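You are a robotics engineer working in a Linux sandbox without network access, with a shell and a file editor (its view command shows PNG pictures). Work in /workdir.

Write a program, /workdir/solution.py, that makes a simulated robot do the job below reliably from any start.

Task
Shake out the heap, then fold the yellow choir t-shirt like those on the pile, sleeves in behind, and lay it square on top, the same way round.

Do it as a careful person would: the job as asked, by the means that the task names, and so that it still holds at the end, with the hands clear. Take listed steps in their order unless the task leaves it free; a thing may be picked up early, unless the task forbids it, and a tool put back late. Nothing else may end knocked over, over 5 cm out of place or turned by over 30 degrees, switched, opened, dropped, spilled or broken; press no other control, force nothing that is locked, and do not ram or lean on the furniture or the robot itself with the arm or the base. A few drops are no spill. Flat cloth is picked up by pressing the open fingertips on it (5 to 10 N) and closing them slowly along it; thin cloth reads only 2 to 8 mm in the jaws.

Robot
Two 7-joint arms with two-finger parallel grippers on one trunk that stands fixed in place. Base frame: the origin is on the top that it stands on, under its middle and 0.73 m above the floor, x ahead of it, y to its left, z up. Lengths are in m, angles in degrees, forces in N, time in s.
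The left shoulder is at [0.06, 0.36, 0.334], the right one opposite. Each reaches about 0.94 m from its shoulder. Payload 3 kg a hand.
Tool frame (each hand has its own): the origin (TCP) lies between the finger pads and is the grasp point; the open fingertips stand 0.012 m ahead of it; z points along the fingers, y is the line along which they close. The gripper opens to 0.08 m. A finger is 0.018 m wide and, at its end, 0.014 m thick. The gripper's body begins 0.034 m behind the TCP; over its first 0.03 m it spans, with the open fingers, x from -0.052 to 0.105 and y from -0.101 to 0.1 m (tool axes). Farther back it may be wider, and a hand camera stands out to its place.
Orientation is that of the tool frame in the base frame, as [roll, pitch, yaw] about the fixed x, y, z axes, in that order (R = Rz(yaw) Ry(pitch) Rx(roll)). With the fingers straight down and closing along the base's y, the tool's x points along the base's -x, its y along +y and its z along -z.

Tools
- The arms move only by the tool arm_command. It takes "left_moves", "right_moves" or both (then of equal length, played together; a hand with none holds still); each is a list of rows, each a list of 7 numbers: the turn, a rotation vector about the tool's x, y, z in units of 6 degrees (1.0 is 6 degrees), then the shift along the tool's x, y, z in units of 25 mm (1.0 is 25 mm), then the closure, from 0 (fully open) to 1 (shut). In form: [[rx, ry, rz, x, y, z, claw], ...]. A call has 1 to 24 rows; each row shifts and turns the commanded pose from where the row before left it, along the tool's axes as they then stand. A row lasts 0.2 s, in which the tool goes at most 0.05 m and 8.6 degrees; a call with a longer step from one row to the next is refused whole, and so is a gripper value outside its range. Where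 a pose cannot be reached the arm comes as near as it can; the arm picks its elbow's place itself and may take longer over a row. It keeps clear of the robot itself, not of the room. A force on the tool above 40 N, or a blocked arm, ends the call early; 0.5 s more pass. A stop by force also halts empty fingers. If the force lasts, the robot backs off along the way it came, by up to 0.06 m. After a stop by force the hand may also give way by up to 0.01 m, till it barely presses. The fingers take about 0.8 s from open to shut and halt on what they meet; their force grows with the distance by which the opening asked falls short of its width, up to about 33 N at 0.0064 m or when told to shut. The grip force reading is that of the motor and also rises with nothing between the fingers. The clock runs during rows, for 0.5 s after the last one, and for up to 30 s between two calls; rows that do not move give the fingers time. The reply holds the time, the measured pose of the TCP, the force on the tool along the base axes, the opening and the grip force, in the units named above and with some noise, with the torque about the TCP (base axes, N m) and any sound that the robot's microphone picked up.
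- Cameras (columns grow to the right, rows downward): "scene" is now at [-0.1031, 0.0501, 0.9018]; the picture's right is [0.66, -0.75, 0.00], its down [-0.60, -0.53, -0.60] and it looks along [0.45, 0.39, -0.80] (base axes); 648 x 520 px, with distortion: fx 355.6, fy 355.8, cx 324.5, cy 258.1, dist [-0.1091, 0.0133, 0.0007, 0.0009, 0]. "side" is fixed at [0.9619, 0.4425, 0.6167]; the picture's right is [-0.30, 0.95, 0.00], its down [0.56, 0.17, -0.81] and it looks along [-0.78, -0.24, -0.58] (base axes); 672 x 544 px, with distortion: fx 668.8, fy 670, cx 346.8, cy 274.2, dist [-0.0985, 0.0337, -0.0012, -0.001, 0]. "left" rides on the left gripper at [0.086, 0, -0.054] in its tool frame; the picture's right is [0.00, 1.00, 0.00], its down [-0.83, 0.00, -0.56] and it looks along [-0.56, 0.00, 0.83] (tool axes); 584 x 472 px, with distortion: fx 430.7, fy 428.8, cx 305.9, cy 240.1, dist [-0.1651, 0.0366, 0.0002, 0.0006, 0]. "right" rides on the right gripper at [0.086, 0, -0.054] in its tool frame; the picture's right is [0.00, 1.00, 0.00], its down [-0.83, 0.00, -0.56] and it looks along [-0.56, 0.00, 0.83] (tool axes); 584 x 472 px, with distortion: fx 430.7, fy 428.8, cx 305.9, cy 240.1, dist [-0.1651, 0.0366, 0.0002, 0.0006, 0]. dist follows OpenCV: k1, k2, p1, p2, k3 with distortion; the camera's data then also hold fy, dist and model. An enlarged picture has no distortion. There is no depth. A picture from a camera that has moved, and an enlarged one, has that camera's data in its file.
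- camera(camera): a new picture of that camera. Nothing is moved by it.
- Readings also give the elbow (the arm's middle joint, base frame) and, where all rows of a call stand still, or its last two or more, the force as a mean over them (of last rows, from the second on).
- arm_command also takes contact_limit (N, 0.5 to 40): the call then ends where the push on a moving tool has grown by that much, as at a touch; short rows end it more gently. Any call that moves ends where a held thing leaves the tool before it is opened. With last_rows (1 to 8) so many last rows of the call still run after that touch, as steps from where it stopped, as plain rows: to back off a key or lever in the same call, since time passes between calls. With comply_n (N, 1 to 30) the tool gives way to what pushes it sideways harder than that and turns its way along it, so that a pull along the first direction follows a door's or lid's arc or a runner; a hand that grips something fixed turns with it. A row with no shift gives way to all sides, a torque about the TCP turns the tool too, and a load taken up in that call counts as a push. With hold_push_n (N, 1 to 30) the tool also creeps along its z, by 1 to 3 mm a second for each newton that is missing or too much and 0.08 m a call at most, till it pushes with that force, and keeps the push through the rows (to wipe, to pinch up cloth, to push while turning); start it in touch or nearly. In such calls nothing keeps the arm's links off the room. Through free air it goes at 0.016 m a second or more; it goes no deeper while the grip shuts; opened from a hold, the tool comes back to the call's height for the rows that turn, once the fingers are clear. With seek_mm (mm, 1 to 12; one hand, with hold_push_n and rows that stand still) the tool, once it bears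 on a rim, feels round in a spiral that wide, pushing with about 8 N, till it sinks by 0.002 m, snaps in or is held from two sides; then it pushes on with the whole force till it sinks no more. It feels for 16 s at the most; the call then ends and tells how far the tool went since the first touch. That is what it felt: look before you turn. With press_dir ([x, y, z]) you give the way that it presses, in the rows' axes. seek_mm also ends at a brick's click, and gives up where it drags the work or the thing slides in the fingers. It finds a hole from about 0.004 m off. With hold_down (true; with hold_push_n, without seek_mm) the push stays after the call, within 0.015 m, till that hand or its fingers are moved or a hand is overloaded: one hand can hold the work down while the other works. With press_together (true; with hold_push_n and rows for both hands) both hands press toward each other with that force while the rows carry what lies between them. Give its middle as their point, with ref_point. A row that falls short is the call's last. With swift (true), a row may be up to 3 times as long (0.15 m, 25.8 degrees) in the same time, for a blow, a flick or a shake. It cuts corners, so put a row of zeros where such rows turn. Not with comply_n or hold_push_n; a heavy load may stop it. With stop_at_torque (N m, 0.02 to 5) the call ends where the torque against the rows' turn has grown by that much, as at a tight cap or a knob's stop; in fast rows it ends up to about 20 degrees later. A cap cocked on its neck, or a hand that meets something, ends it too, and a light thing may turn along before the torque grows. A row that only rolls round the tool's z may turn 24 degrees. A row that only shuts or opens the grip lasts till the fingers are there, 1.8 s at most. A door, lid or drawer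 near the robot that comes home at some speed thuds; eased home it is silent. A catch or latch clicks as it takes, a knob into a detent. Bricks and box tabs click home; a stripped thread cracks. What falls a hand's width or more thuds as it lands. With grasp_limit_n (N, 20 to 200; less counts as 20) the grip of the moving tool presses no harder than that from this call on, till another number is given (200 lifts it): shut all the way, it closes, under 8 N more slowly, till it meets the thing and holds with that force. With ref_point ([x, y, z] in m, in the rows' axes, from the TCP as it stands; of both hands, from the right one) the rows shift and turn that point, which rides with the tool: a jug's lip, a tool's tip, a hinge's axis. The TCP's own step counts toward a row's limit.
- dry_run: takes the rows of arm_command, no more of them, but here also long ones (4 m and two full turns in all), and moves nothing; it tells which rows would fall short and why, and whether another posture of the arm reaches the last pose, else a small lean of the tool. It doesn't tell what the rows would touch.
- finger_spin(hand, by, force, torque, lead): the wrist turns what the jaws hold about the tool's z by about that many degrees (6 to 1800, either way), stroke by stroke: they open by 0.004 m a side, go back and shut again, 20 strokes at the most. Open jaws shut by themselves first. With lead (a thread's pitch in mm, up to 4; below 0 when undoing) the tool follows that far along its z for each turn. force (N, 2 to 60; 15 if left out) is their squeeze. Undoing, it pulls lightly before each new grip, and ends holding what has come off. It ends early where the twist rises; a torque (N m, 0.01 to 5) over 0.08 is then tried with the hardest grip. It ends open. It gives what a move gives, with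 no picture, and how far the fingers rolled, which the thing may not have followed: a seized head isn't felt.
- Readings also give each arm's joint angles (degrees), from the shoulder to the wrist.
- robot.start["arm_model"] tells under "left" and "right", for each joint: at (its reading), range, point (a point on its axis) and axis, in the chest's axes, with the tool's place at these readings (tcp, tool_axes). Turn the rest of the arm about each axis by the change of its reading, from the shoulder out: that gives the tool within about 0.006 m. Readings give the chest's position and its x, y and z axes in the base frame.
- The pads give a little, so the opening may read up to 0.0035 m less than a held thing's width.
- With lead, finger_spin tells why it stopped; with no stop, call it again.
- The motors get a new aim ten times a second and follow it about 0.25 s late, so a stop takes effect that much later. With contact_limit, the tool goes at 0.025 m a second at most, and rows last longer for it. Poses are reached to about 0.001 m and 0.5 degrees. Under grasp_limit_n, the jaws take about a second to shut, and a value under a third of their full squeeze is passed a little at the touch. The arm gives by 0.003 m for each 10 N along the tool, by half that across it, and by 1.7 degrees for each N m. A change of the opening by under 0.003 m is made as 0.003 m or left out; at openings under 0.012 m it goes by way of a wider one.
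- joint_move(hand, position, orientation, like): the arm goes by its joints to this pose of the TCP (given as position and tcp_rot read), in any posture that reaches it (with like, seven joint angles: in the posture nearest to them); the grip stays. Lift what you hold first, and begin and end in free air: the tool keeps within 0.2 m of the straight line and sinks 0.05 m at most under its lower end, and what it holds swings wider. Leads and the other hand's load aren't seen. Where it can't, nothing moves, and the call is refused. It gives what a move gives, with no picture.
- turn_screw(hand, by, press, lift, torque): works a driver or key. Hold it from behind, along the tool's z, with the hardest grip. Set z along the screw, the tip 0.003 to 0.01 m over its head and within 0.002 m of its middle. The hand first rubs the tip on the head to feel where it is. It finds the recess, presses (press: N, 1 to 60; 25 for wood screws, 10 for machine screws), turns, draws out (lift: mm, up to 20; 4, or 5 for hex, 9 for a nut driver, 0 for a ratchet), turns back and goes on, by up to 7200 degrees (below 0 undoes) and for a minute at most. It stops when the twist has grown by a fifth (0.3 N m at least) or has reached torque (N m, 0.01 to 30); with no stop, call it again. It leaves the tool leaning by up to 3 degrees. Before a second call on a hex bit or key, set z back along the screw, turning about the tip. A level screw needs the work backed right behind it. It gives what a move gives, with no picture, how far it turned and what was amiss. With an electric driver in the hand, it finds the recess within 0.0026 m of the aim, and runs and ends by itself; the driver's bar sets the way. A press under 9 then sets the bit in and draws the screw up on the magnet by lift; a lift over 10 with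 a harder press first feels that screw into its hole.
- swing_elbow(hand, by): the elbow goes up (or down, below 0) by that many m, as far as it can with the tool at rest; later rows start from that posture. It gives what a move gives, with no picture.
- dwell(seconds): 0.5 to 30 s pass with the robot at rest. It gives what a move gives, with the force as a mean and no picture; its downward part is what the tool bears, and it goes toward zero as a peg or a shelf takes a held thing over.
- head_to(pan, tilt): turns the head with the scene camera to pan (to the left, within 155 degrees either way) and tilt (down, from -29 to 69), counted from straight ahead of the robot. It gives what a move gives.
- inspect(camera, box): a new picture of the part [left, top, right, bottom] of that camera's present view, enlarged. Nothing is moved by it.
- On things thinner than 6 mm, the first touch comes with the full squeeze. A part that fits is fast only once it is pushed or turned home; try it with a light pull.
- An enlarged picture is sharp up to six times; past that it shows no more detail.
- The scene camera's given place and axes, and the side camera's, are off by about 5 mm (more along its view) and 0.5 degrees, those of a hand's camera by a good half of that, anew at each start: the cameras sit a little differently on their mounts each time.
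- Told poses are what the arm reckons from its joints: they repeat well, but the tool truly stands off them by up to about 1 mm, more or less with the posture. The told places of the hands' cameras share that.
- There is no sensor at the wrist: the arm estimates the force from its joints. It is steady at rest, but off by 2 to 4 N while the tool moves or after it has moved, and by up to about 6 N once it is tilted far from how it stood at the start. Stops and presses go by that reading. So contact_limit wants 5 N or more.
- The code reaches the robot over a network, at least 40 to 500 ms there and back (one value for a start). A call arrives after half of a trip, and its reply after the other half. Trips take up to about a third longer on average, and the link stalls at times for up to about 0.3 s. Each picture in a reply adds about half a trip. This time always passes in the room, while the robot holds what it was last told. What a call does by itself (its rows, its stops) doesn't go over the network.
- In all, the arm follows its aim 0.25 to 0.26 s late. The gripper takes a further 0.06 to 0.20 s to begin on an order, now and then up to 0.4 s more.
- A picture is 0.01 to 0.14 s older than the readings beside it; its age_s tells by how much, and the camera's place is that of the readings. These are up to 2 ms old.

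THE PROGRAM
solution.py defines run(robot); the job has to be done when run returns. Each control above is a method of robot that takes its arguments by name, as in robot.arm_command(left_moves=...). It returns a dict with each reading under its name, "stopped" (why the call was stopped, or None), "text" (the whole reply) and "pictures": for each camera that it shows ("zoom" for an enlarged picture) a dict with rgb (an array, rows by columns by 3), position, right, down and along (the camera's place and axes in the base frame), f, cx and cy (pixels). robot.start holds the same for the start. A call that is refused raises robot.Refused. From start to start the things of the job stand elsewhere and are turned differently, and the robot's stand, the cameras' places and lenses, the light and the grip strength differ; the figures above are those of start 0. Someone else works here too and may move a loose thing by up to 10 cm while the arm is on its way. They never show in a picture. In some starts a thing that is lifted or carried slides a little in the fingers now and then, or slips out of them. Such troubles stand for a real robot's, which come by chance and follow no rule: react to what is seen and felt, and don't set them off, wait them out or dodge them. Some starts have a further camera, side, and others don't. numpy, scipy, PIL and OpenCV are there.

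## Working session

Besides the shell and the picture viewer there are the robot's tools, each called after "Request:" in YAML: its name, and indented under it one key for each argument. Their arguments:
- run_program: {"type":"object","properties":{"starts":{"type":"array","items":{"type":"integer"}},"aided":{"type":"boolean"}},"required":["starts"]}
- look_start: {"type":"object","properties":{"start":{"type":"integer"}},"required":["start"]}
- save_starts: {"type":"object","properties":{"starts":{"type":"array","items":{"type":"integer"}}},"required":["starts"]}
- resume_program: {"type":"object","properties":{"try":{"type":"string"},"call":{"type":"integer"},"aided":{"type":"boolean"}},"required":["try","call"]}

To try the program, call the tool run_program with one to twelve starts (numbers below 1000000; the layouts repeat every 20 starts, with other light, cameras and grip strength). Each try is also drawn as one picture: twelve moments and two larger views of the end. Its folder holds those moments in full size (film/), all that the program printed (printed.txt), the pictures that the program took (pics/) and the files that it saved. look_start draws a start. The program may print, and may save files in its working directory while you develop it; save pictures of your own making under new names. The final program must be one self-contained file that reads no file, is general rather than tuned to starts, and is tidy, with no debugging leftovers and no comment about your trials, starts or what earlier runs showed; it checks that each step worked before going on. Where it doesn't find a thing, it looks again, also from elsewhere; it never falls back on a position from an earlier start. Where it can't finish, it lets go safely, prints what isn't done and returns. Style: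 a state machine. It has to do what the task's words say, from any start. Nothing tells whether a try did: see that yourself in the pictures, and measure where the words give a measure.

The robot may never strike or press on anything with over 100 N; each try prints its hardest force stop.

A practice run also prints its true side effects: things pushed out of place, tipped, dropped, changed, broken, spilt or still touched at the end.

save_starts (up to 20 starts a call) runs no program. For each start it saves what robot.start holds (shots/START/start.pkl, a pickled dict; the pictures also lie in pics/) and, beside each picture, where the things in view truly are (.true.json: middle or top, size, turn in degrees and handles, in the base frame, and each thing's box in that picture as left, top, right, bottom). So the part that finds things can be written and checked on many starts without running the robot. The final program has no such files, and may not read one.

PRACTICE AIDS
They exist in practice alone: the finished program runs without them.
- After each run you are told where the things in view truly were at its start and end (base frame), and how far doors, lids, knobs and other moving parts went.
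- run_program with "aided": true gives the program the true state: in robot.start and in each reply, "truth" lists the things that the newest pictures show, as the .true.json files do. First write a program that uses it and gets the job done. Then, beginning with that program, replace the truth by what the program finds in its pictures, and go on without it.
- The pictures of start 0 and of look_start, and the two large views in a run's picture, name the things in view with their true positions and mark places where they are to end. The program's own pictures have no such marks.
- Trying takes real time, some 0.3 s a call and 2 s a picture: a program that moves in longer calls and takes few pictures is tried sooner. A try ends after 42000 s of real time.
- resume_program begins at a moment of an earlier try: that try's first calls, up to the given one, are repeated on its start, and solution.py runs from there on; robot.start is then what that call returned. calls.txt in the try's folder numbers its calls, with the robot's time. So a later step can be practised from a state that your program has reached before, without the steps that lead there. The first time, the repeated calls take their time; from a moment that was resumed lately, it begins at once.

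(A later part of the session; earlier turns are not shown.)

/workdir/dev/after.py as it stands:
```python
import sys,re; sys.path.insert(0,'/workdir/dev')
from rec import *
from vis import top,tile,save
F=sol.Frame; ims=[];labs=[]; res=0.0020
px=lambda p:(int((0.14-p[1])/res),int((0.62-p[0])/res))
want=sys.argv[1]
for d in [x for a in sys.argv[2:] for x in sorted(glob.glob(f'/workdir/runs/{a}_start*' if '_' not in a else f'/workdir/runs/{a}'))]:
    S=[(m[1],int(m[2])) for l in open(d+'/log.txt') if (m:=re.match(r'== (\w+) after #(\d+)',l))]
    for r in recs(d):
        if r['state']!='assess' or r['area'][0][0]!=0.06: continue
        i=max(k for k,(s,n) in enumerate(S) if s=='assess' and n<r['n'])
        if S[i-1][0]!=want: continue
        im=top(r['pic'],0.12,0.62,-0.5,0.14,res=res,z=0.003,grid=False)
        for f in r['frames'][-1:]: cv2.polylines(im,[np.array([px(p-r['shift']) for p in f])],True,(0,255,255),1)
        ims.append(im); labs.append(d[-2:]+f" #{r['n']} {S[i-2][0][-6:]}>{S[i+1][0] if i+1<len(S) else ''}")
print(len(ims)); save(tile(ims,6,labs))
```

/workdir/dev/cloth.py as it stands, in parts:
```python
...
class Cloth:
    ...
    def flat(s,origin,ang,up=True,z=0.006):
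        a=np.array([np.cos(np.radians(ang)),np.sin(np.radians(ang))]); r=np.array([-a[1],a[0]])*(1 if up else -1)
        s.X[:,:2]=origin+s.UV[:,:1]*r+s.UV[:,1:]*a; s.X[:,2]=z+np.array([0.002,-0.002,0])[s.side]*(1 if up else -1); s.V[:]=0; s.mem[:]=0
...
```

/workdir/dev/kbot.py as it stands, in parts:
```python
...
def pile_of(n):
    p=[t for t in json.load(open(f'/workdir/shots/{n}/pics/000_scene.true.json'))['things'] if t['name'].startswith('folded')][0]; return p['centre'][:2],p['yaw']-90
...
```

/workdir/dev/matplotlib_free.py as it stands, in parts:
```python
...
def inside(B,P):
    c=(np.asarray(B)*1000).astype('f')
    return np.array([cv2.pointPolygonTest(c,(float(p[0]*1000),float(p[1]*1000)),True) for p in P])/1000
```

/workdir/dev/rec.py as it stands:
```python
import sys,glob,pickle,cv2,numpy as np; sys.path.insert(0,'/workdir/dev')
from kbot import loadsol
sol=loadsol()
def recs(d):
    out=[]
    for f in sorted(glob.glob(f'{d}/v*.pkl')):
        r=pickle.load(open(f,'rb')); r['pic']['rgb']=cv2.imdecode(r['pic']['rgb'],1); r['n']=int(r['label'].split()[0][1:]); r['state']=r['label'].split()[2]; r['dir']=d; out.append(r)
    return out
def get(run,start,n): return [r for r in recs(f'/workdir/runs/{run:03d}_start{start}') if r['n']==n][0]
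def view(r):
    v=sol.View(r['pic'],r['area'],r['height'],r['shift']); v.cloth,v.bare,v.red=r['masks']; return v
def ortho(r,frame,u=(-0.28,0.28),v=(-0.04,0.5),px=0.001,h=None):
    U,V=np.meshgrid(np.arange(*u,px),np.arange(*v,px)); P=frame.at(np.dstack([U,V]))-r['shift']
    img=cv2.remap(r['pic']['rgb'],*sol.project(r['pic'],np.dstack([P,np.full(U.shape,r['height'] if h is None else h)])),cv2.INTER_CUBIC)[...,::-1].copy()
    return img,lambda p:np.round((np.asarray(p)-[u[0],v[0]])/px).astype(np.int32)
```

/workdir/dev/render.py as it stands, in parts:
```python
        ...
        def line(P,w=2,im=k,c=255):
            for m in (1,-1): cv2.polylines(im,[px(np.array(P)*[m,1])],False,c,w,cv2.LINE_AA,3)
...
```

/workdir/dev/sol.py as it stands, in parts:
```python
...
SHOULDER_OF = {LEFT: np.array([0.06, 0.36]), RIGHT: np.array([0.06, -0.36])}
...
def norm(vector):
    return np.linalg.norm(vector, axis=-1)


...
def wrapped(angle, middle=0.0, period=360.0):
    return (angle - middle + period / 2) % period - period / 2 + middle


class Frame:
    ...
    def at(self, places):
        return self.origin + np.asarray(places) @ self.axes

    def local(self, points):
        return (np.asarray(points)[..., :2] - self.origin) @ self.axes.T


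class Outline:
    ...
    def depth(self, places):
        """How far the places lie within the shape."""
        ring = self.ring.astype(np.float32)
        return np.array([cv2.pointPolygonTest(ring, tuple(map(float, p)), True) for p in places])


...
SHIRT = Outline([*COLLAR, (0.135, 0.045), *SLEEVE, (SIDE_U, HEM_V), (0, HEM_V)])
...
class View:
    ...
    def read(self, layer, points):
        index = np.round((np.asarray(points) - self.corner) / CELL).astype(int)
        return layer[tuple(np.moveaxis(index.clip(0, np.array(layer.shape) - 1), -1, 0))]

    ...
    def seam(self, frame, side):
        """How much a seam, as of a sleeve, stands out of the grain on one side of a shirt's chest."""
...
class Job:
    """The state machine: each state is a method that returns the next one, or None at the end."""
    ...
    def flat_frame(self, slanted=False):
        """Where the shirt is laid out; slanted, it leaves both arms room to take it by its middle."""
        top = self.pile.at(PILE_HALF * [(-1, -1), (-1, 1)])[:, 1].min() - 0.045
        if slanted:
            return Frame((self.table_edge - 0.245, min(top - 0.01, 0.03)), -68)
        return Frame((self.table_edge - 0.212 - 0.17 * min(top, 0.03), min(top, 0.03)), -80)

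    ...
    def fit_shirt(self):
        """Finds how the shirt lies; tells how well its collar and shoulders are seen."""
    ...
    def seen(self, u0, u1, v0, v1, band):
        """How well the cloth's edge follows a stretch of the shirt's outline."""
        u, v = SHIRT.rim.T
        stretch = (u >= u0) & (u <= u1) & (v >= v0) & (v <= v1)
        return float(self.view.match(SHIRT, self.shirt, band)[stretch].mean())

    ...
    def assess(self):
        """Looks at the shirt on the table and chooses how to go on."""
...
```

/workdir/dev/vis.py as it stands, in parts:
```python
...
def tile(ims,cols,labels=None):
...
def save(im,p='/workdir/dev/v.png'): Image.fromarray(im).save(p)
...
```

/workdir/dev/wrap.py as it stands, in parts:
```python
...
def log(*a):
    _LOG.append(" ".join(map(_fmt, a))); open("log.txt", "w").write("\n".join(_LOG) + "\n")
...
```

View /workdir/dev/v.png

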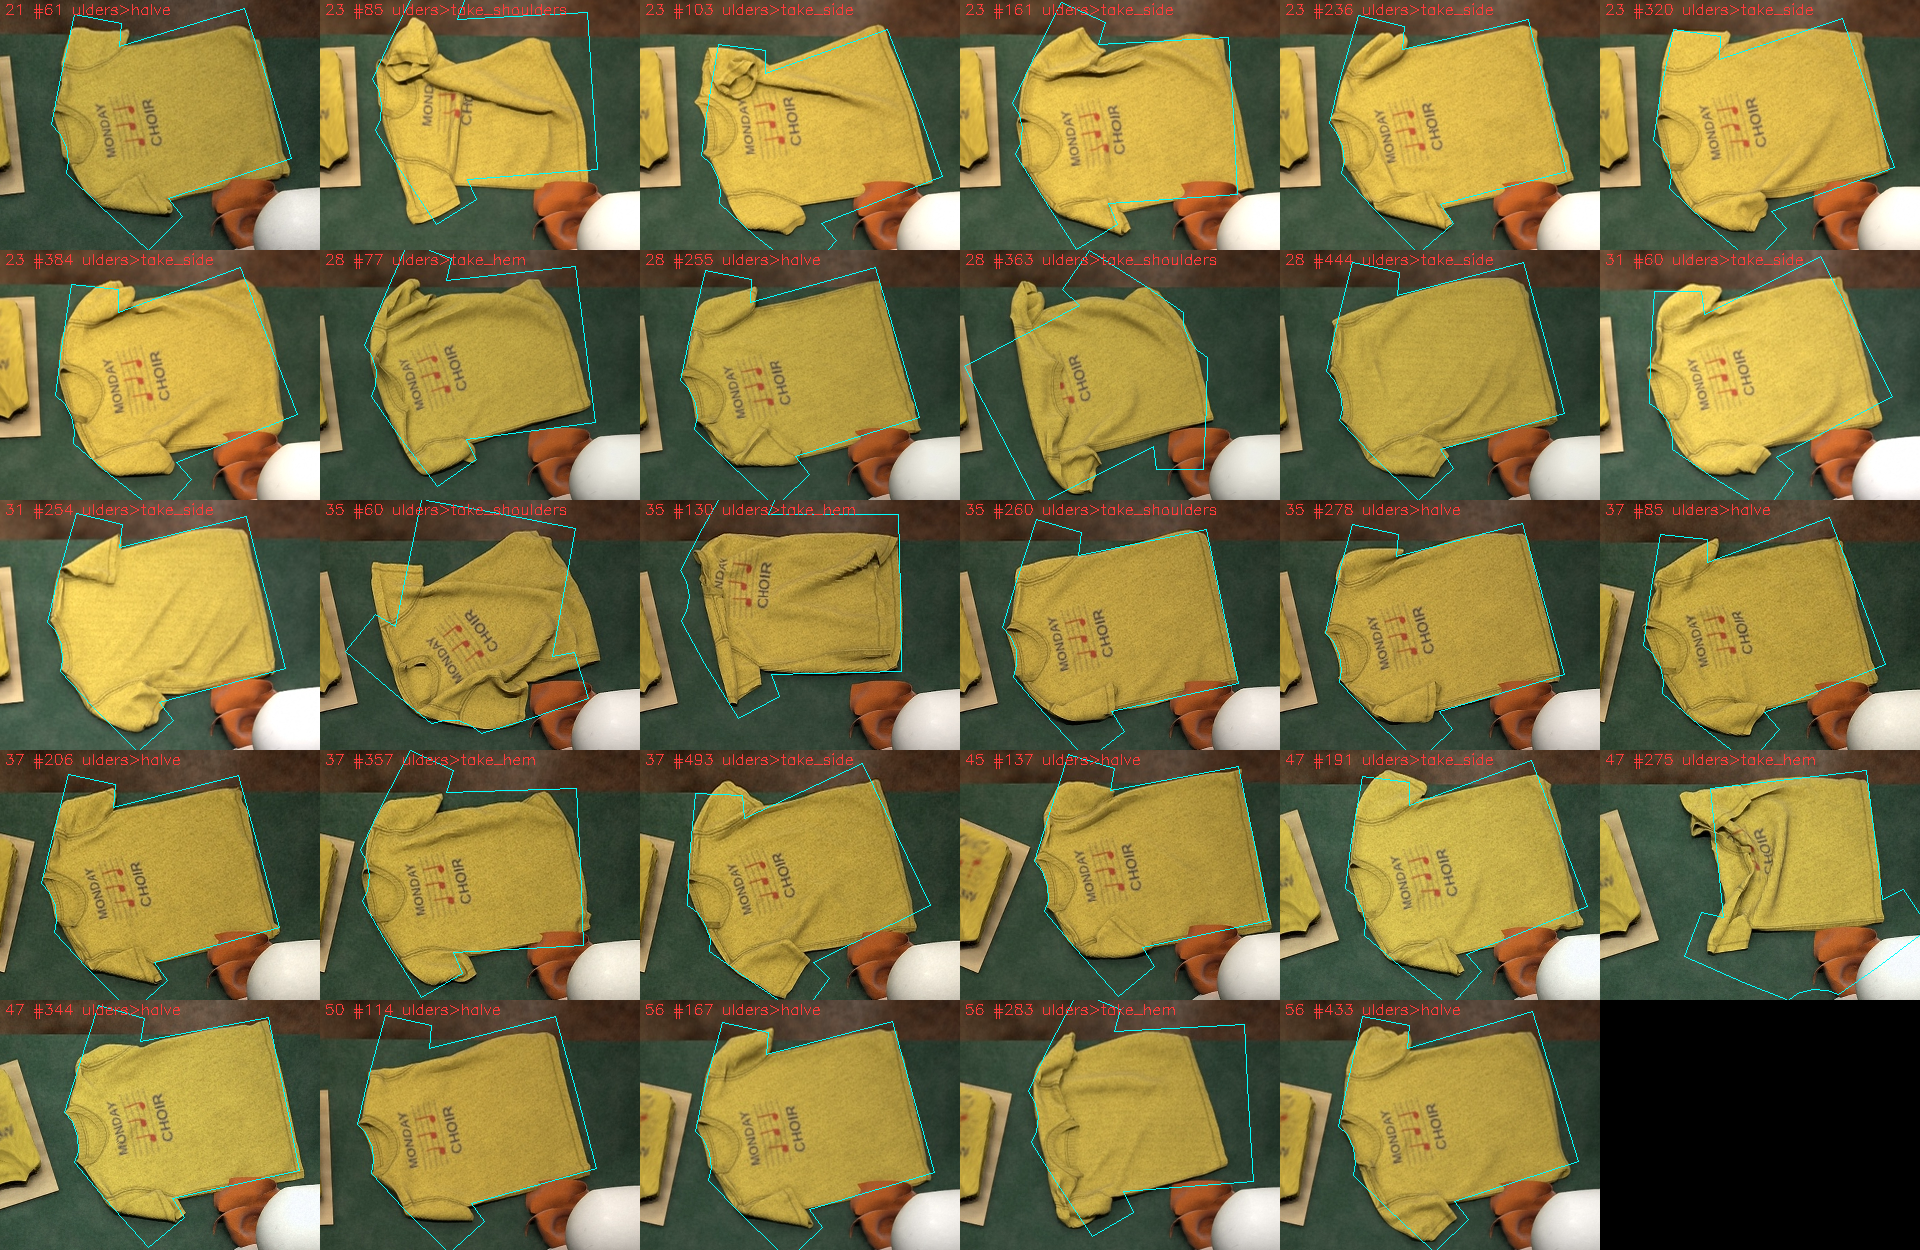

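```bash
cd /workdir; cat > dev/why.py <<'E'
import sys,re; sys.path.insert(0,'/workdir/dev')
from rec import *
from kbot import pile_of
F=sol.Frame
class A:
    holding=set()
    def park(s,*a): pass
def cases(want,runs):
  for d in [x for a in runs for x in sorted(glob.glob(f'/workdir/runs/{a}_start*' if '_' not in a else f'/workdir/runs/{a}'))]:
    L=open(d+'/log.txt').read(); S=[(m[1],int(m[2])) for m in re.finditer(r'== (\w+) after #(\d+)',L)]
    edge=float(np.median([float(x) for x in re.findall(r'edge ([\d.]+)',L)]))
    for r in recs(d):
        if r['state']!='assess' or r['area'][0][0]!=0.06: continue
        i=max(k for k,(s,n) in enumerate(S) if s=='assess' and n<r['n'])
        if S[i-1][0] not in want.split(','): continue
        job=sol.Job.__new__(sol.Job); job.view=view(r); job.arms=A(); job.look=lambda *a:True; job.lays=1; job.table_edge=edge; job.pile=F(*pile_of(int(d.split('start')[-1])%20)); job.shirt=None
        yield d,r,job,S[i+1][0] if i+1<len(S) else ''
if __name__=='__main__':
  for d,r,job,was in cases(sys.argv[1],sys.argv[2:]):
    nxt=job.assess().__name__; v=job.view; s=job.shirt
    if s is None: continue
    y=job.fit_shirt(); flat=job.flat_frame(); near,far=s.at([(-0.157,0.228),(0.157,0.228)])
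    body=sol.SHIRT.inside[(np.abs(sol.SHIRT.inside[:,0])<0.11)&(sol.SHIRT.depth(sol.SHIRT.inside)>0.025)]; body=s.at(body)
    print(d[-2:],str(r['n']).rjust(3),was[-5:].rjust(5),nxt[-5:].rjust(5),'y%.2f a%4.0f d%.2f up%d'%(y,s.angle,sol.norm(s.at(sol.SHIRT.middle)-flat.at(sol.SHIRT.middle)),job.print_up),'hem %.2f %.2f'%(job.seen(-0.11,0.07,0.4,0.5,band=0.035),job.seen(-0.1,0.07,0.4,0.5,band=0.024)),'seams %.1f %.1f'%(v.seam(s,-1),v.seam(s,1)),'sides %.1f %.1f'%(job.seen(-0.2,0,0.225,0.25,band=0.033),job.seen(0,0.2,0.225,0.25,band=0.035)),'bare',v.read(v.bare,body[body[:,0]<job.table_edge-0.01]).sum(),'r%.2f nx%.3f fx%+.3f'%(sol.norm(near-sol.SHOULDER_OF['right']),near[0],far[0]-job.table_edge))
E
python dev/why.py lay_by_shoulders 022; echo; python dev/why.py lay_by_side 022; python dev/after.py lay_by_side 022
```

```text
21  61 halve halve y0.83 a -72 d0.02 up1 hem 1.00 1.00 seams 2.3 2.2 sides 1.0 1.0 bare 0 r0.22 nx0.237 fx-0.011
23  85 lders lders y0.83 a -86 d0.05 up1 hem 0.53 0.29 seams 29.5 10.3 sides 1.0 0.0 bare 11 r0.26 nx0.263 fx+0.028
23 103 _side _side y0.78 a -70 d0.04 up1 hem 1.00 1.00 seams 8.7 5.2 sides 0.5 1.0 bare 0 r0.16 nx0.188 fx-0.065
23 161 _side _side y0.83 a -86 d0.01 up1 hem 1.00 0.79 seams 7.5 2.7 sides 1.0 1.0 bare 0 r0.22 nx0.216 fx-0.019
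23 236 _side _side y0.87 a -76 d0.01 up1 hem 1.00 1.00 seams 10.8 2.1 sides 1.0 1.0 bare 0 r0.22 nx0.224 fx-0.019
23 320 _side _side y0.87 a -71 d0.01 up1 hem 1.00 1.00 seams 2.6 8.0 sides 1.0 1.0 bare 0 r0.20 nx0.215 fx-0.036
23 384 _side _side y0.80 a -69 d0.01 up1 hem 1.00 1.00 seams 4.1 9.1 sides 1.0 1.0 bare 0 r0.19 nx0.214 fx-0.041
28  77 e_hem e_hem y0.83 a -83 d0.04 up1 hem 0.97 0.65 seams 7.2 6.3 sides 1.0 1.0 bare 1 r0.24 nx0.246 fx+0.018
28 255 halve halve y0.87 a -74 d0.02 up1 hem 1.00 1.00 seams 4.3 2.6 sides 1.0 1.0 bare 0 r0.21 nx0.221 fx-0.018
28 363 lders lders y0.82 a 118 d0.05 up0 hem -0.25 -0.15 seams 6.3 2.6 sides 0.5 1.0 bare 13 r0.52 nx0.480 fx-0.338
28 444 _side _side y0.92 a -74 d0.02 up0 hem 1.00 1.00 seams 2.3 3.0 sides 1.0 1.0 bare 0 r0.22 nx0.233 fx-0.005
31  60 _side _side y0.92 a -63 d0.01 up1 hem 1.00 1.00 seams 7.6 6.9 sides 0.8 1.0 bare 0 r0.20 nx0.233 fx-0.031
31 254 _side _side y0.95 a -76 d0.02 up0 hem 1.00 1.00 seams 2.6 2.8 sides 1.0 1.0 bare 0 r0.22 nx0.234 fx-0.006
35  60 lders lders y0.97 a -11 d0.02 up1 hem 0.44 0.06 seams 31.8 12.5 sides 0.0 0.0 bare 6 r0.30 nx0.358 fx-0.122
35 130 e_hem e_hem y0.57 a -89 d0.08 up1 hem 1.00 1.00 seams 20.2 5.2 sides 1.0 0.0 bare 3 r0.29 nx0.276 fx+0.050
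35 260 lders lders y0.73 a -78 d0.01 up1 hem 1.00 1.00 seams 2.3 2.4 sides 1.0 1.0 bare 0 r0.21 nx0.211 fx-0.021
35 278 halve halve y1.00 a -74 d0.01 up1 hem 1.00 1.00 seams 2.4 2.3 sides 1.0 1.0 bare 0 r0.20 nx0.216 fx-0.021
37  85 halve halve y0.90 a -69 d0.01 up1 hem 1.00 1.00 seams 2.6 5.0 sides 1.0 1.0 bare 0 r0.20 nx0.221 fx-0.024
37 206 halve halve y0.85 a -75 d0.02 up1 hem 1.00 1.00 seams 2.4 2.6 sides 1.0 1.0 bare 0 r0.21 nx0.215 fx-0.019
37 357 e_hem e_hem y0.83 a -88 d0.03 up1 hem 1.00 1.00 seams 7.1 5.8 sides 1.0 0.8 bare 0 r0.24 nx0.225 fx+0.000
37 493 _side _side y0.92 a -64 d0.01 up1 hem 1.00 1.00 seams 4.1 6.8 sides 0.8 1.0 bare 0 r0.19 nx0.223 fx-0.031
45 137 halve halve y0.95 a -78 d0.01 up1 hem 1.00 1.00 seams 2.7 2.4 sides 0.8 1.0 bare 0 r0.19 nx0.225 fx-0.009
47 191 _side _side y0.80 a -69 d0.01 up1 hem 1.00 1.00 seams 2.5 9.2 sides 0.5 1.0 bare 0 r0.19 nx0.222 fx-0.027
47 275 e_hem e_hem y0.62 a   6 d0.05 up0 hem 1.00 1.00 seams 10.9 103.6 sides 1.0 1.0 bare 20 r0.30 nx0.361 fx-0.217
47 344 halve halve y1.00 a -78 d0.01 up1 hem 1.00 1.00 seams 2.1 2.5 sides 1.0 1.0 bare 0 r0.20 nx0.227 fx-0.007
50 114 halve halve y1.00 a -75 d0.03 up1 hem 1.00 1.00 seams 2.3 2.1 sides 1.0 1.0 bare 0 r0.23 nx0.234 fx-0.007
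56 167 halve halve y0.85 a -74 d0.01 up1 hem 1.00 1.00 seams 2.5 2.6 sides 1.0 1.0 bare 0 r0.20 nx0.225 fx-0.016
56 283 e_hem lders y0.82 a -86 d0.04 up0 hem 0.00 0.00 seams 5.2 21.6 sides 1.0 1.0 bare 16 r0.23 nx0.251 fx+0.020
56 433 halve halve y0.80 a -73 d0.02 up1 hem 1.00 0.97 seams 2.5 2.2 sides 0.8 1.0 bare 0 r0.21 nx0.240 fx-0.004

23 117 e_hem e_hem y0.62 a -83 d0.06 up1 hem 1.00 1.00 seams 6.6 2.9 sides 1.0 0.0 bare 20 r0.26 nx0.268 fx+0.032
23 175 _side _side y0.78 a -71 d0.02 up1 hem 1.00 1.00 seams 7.0 2.6 sides 1.0 1.0 bare 0 r0.22 nx0.244 fx-0.007
23 189 e_hem e_hem y0.90 a -62 d0.01 up1 hem 1.00 1.00 seams 2.9 2.3 sides 0.5 0.2 bare 1 r0.21 nx0.246 fx-0.024
23 250 halve halve y0.90 a -71 d0.02 up1 hem 1.00 1.00 seams 2.5 2.0 sides 1.0 1.0 bare 0 r0.22 nx0.243 fx-0.009
23 334 e_hem e_hem y0.80 a -72 d0.03 up1 hem 1.00 1.00 seams 2.1 4.8 sides 1.0 0.5 bare 0 r0.23 nx0.256 fx+0.007
23 398 lders lders y0.73 a -79 d0.02 up1 hem 1.00 1.00 seams 2.2 3.7 sides 1.0 1.0 bare 0 r0.22 nx0.237 fx-0.003
26  76 _side _side y1.00 a -85 d0.04 up1 hem 1.00 1.00 seams 2.5 2.9 sides 1.0 1.0 bare 0 r0.18 nx0.198 fx-0.031
26  90 halve halve y1.00 a -69 d0.03 up1 hem 1.00 1.00 seams 2.4 2.7 sides 1.0 1.0 bare 0 r0.22 nx0.248 fx-0.001
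28 458 _side _side y0.92 a -79 d0.01 up1 hem 1.00 1.00 seams 5.9 2.0 sides 0.0 1.0 bare 0 r0.21 nx0.213 fx-0.019
28 472 halve halve y1.00 a -72 d0.01 up1 hem 1.00 1.00 seams 2.4 2.7 sides 1.0 1.0 bare 0 r0.21 nx0.225 fx-0.017
31  74 lders lders y0.67 a -82 d0.04 up1 hem 1.00 1.00 seams 2.2 7.6 sides 1.0 0.0 bare 10 r0.25 nx0.248 fx+0.015
31 268 _side _side y0.98 a -82 d0.01 up1 hem 1.00 1.00 seams 10.3 3.0 sides 0.0 1.0 bare 0 r0.22 nx0.220 fx-0.014
31 282 halve halve y1.00 a -71 d0.02 up1 hem 1.00 1.00 seams 2.5 2.4 sides 1.0 1.0 bare 0 r0.22 nx0.235 fx-0.012
34  76 _side _side y1.00 a -81 d0.03 up1 hem 1.00 1.00 seams 2.6 2.4 sides 1.0 1.0 bare 0 r0.18 nx0.195 fx-0.037
34  90 halve halve y1.00 a -68 d0.03 up1 hem 1.00 1.00 seams 2.5 2.7 sides 1.0 1.0 bare 0 r0.22 nx0.244 fx-0.006
35 189 halve halve y1.00 a -80 d0.01 up1 hem 1.00 1.00 seams 4.9 2.9 sides 1.0 1.0 bare 0 r0.21 nx0.213 fx-0.017
37 111 e_hem e_hem y0.87 a -72 d0.03 up1 hem 1.00 1.00 seams 2.1 3.3 sides 1.0 0.0 bare 0 r0.22 nx0.227 fx-0.012
37 232 halve halve y0.83 a -72 d0.03 up1 hem 1.00 1.00 seams 2.2 2.4 sides 1.0 0.8 bare 0 r0.22 nx0.226 fx-0.014
37 278 _side _side y0.98 a -76 d0.05 up1 hem 1.00 1.00 seams 2.3 2.4 sides 0.5 1.0 bare 0 r0.18 nx0.226 fx-0.007
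37 292 e_hem e_hem y1.00 a -68 d0.03 up1 hem 1.00 1.00 seams 2.4 2.0 sides 1.0 0.0 bare 0 r0.22 nx0.245 fx-0.003
37 507 e_hem e_hem y0.77 a -69 d0.03 up1 hem 1.00 1.00 seams 3.3 6.8 sides 1.0 0.0 bare 1 r0.22 nx0.241 fx-0.004
47 205 e_hem e_hem y0.78 a -71 d0.02 up1 hem 1.00 1.00 seams 2.3 8.2 sides 0.5 0.0 bare 0 r0.20 nx0.239 fx-0.006
50  76 halve halve y1.00 a -77 d0.03 up1 hem 1.00 1.00 seams 2.4 2.2 sides 0.8 1.0 bare 0 r0.19 nx0.216 fx-0.022
56  76 _side _side y1.00 a -81 d0.02 up1 hem 1.00 1.00 seams 2.5 2.4 sides 0.8 1.0 bare 0 r0.18 nx0.207 fx-0.026
56  90 _side _side y1.00 a -72 d0.02 up1 hem 1.00 1.00 seams 2.6 2.3 sides 0.5 1.0 bare 0 r0.21 nx0.239 fx-0.007
56 104 e_hem e_hem y0.98 a -68 d0.02 up1 hem 1.00 1.00 seams 2.4 2.6 sides 0.5 0.0 bare 0 r0.21 nx0.248 fx-0.005
26
```

View /workdir/dev/v.png

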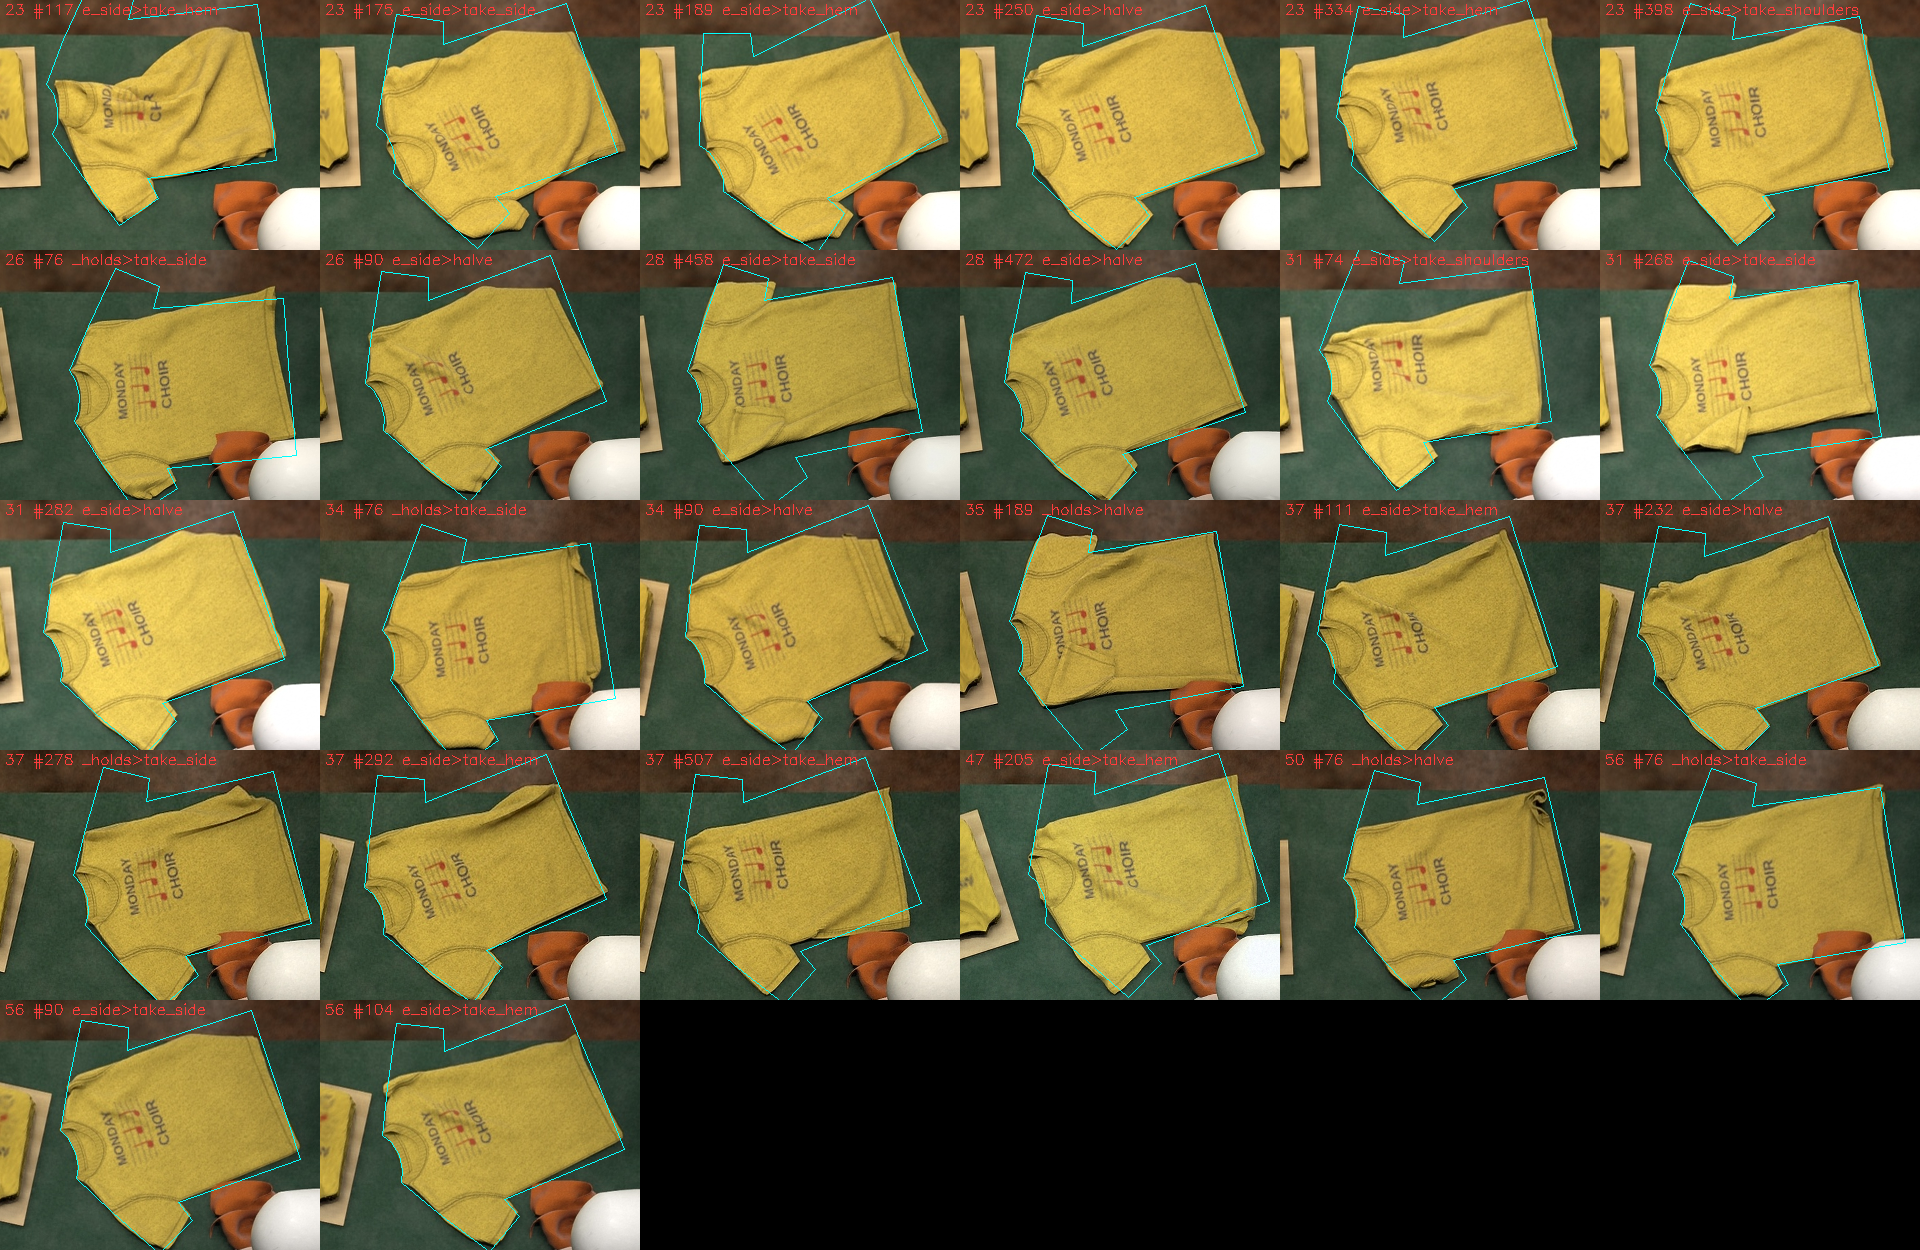

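```bash
cd /workdir; cat > dev/why2.py <<'E'
import sys; sys.path.insert(0,'/workdir/dev')
from why import *
from vis import top,tile,save
ims=[];labs=[]
for d,r,job,was in cases('lay_by_shoulders,lay_by_side',sys.argv[2:]):
    v=job.view
    if v.area<0.08: continue
    y=job.fit_shirt(); s=job.shirt
    if y<0.6 or not job.print_up or abs(sol.wrapped(s.angle+80))>25 or job.seen(-0.11,0.07,0.4,0.5,band=0.035)<0.75: continue
    cl=s.local(v.points[v.cloth]); b=cl[(cl[:,1]>0.08)&(cl[:,1]<0.19)]; m=cl[(cl[:,1]>0.215)&(cl[:,1]<0.24)]
    out=[((b[:,0]*k>0.16).sum()*4/100) for k in(-1,1)]
    se=[v.seam(s,k) for k in(-1,1)]
    near=job.seen(-0.2,0,0.225,0.25,band=0.033)
    if not eval(sys.argv[1]): continue
    t='%s%s#%d'%(d[-10:-8],d[-2:],r['n'])
    print(t,was[-5:],'y%.2f'%y,'out %.0f %.0f'%tuple(out),'seam %.1f %.1f'%tuple(se),'mid %.0f %.0f'%(m[:,0].min()*1e3,m[:,0].max()*1e3),'near %.2f'%near)
    im,px=ortho(r,s,(-0.25,0.25),(-0.03,0.30),0.0016); im=np.ascontiguousarray(im[...,::-1])
    for u in(-0.085,0.085): cv2.line(im,px((u,0)),px((u,0.23)),(255,0,0),1)
    for u in(-0.19,-0.124,0.122,0.192): cv2.circle(im,px((u,0.237)),2,(0,0,255))
    ims.append(im); labs.append(t+' o%.0f,%.0f s%.1f,%.1f'%(*out,*se))
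save(tile(ims,6,labs))
E
python dev/why2.py "max(se)>3.4 or near<0.7 or out[0]<12 or y<0.75" 018 019 020 022
```

```text
1922#128 _side y0.95 out 0 59 seam 6.7 2.6 mid -118 157 near 0.00
1925#59 e_hem y0.70 out 8 35 seam 12.0 4.0 mid -156 156 near 1.00
1925#93 e_hem y0.73 out 1 68 seam 50.6 3.8 mid -86 163 near 0.00
1925#191 _side y0.82 out 0 48 seam 6.5 2.3 mid -138 158 near 1.00
1927#51 e_hem y0.97 out 21 6 seam 32.4 6.2 mid -133 141 near 0.50
1933#119 _side y1.00 out 0 14 seam 8.7 2.3 mid -157 146 near 0.75
1939#143 _side y0.98 out 0 38 seam 9.0 2.1 mid -135 149 near 1.00
1939#226 halve y0.85 out 4 39 seam 4.1 3.1 mid -171 149 near 1.00
2024#185 e_hem y0.80 out 15 36 seam 9.5 9.2 mid -131 154 near 0.75
2030#183 _side y1.00 out 0 31 seam 5.1 2.1 mid -108 155 near 0.00
2036#198 _side y0.90 out 64 0 seam 2.3 2.3 mid -157 114 near 0.50
2036#212 _side y1.00 out 74 0 seam 2.4 2.5 mid -163 93 near 0.50
2036#338  y0.93 out 7 49 seam 3.3 9.7 mid -157 139 near 0.50
2223#103 _side y0.78 out 0 68 seam 8.7 5.2 mid -132 170 near 0.50
2223#117 e_hem y0.62 out 70 0 seam 6.6 2.9 mid -164 84 near 1.00
2223#161 _side y0.83 out 43 20 seam 7.5 2.7 mid -214 146 near 1.00
2223#175 _side y0.78 out 72 0 seam 7.0 2.6 mid -229 143 near 1.00
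2223#189 e_hem y0.90 out 72 5 seam 2.9 2.3 mid -174 126 near 0.50
2223#236 _side y0.87 out 31 33 seam 10.8 2.1 mid -170 155 near 1.00
2223#320 _side y0.87 out 13 77 seam 2.6 8.0 mid -145 181 near 1.00
2223#334 e_hem y0.80 out 60 0 seam 2.1 4.8 mid -153 122 near 1.00
2223#384 _side y0.80 out 5 60 seam 4.1 9.1 mid -153 199 near 1.00
2223#398 lders y0.73 out 70 0 seam 2.2 3.7 mid -154 138 near 1.00
2228#77 e_hem y0.83 out 56 3 seam 7.2 6.3 mid -164 126 near 1.00
2228#255 halve y0.87 out 8 30 seam 4.3 2.6 mid -169 143 near 1.00
2228#458 _side y0.92 out 0 48 seam 5.9 2.0 mid -123 155 near 0.00
2231#60 _side y0.92 out 1 59 seam 7.6 6.9 mid -153 201 near 0.75
2231#74 lders y0.67 out 70 0 seam 2.2 7.6 mid -158 84 near 1.00
2231#268 _side y0.98 out 0 32 seam 10.3 3.0 mid -116 152 near 0.00
2235#189 halve y1.00 out 0 42 seam 4.9 2.9 mid -131 153 near 1.00
2235#260 lders y0.73 out 5 2 seam 2.3 2.4 mid -163 157 near 1.00
2235#278 halve y1.00 out 6 28 seam 2.4 2.3 mid -159 160 near 1.00
2237#85 halve y0.90 out 17 32 seam 2.6 5.0 mid -165 159 near 1.00
2237#278 _side y0.98 out 71 0 seam 2.3 2.4 mid -154 130 near 0.50
2237#357 e_hem y0.83 out 61 0 seam 7.1 5.8 mid -209 125 near 1.00
2237#493 _side y0.92 out 19 73 seam 4.1 6.8 mid -154 184 near 0.75
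2237#507 e_hem y0.77 out 36 0 seam 3.3 6.8 mid -154 110 near 1.00
2245#137 halve y0.95 out 10 23 seam 2.7 2.4 mid -166 154 near 0.75
2247#191 _side y0.80 out 11 72 seam 2.5 9.2 mid -165 199 near 0.50
2247#205 e_hem y0.78 out 49 0 seam 2.3 8.2 mid -155 120 near 0.50
2256#90 _side y1.00 out 68 0 seam 2.6 2.3 mid -155 148 near 0.50
2256#104 e_hem y0.98 out 66 0 seam 2.4 2.6 mid -154 116 near 0.50
```

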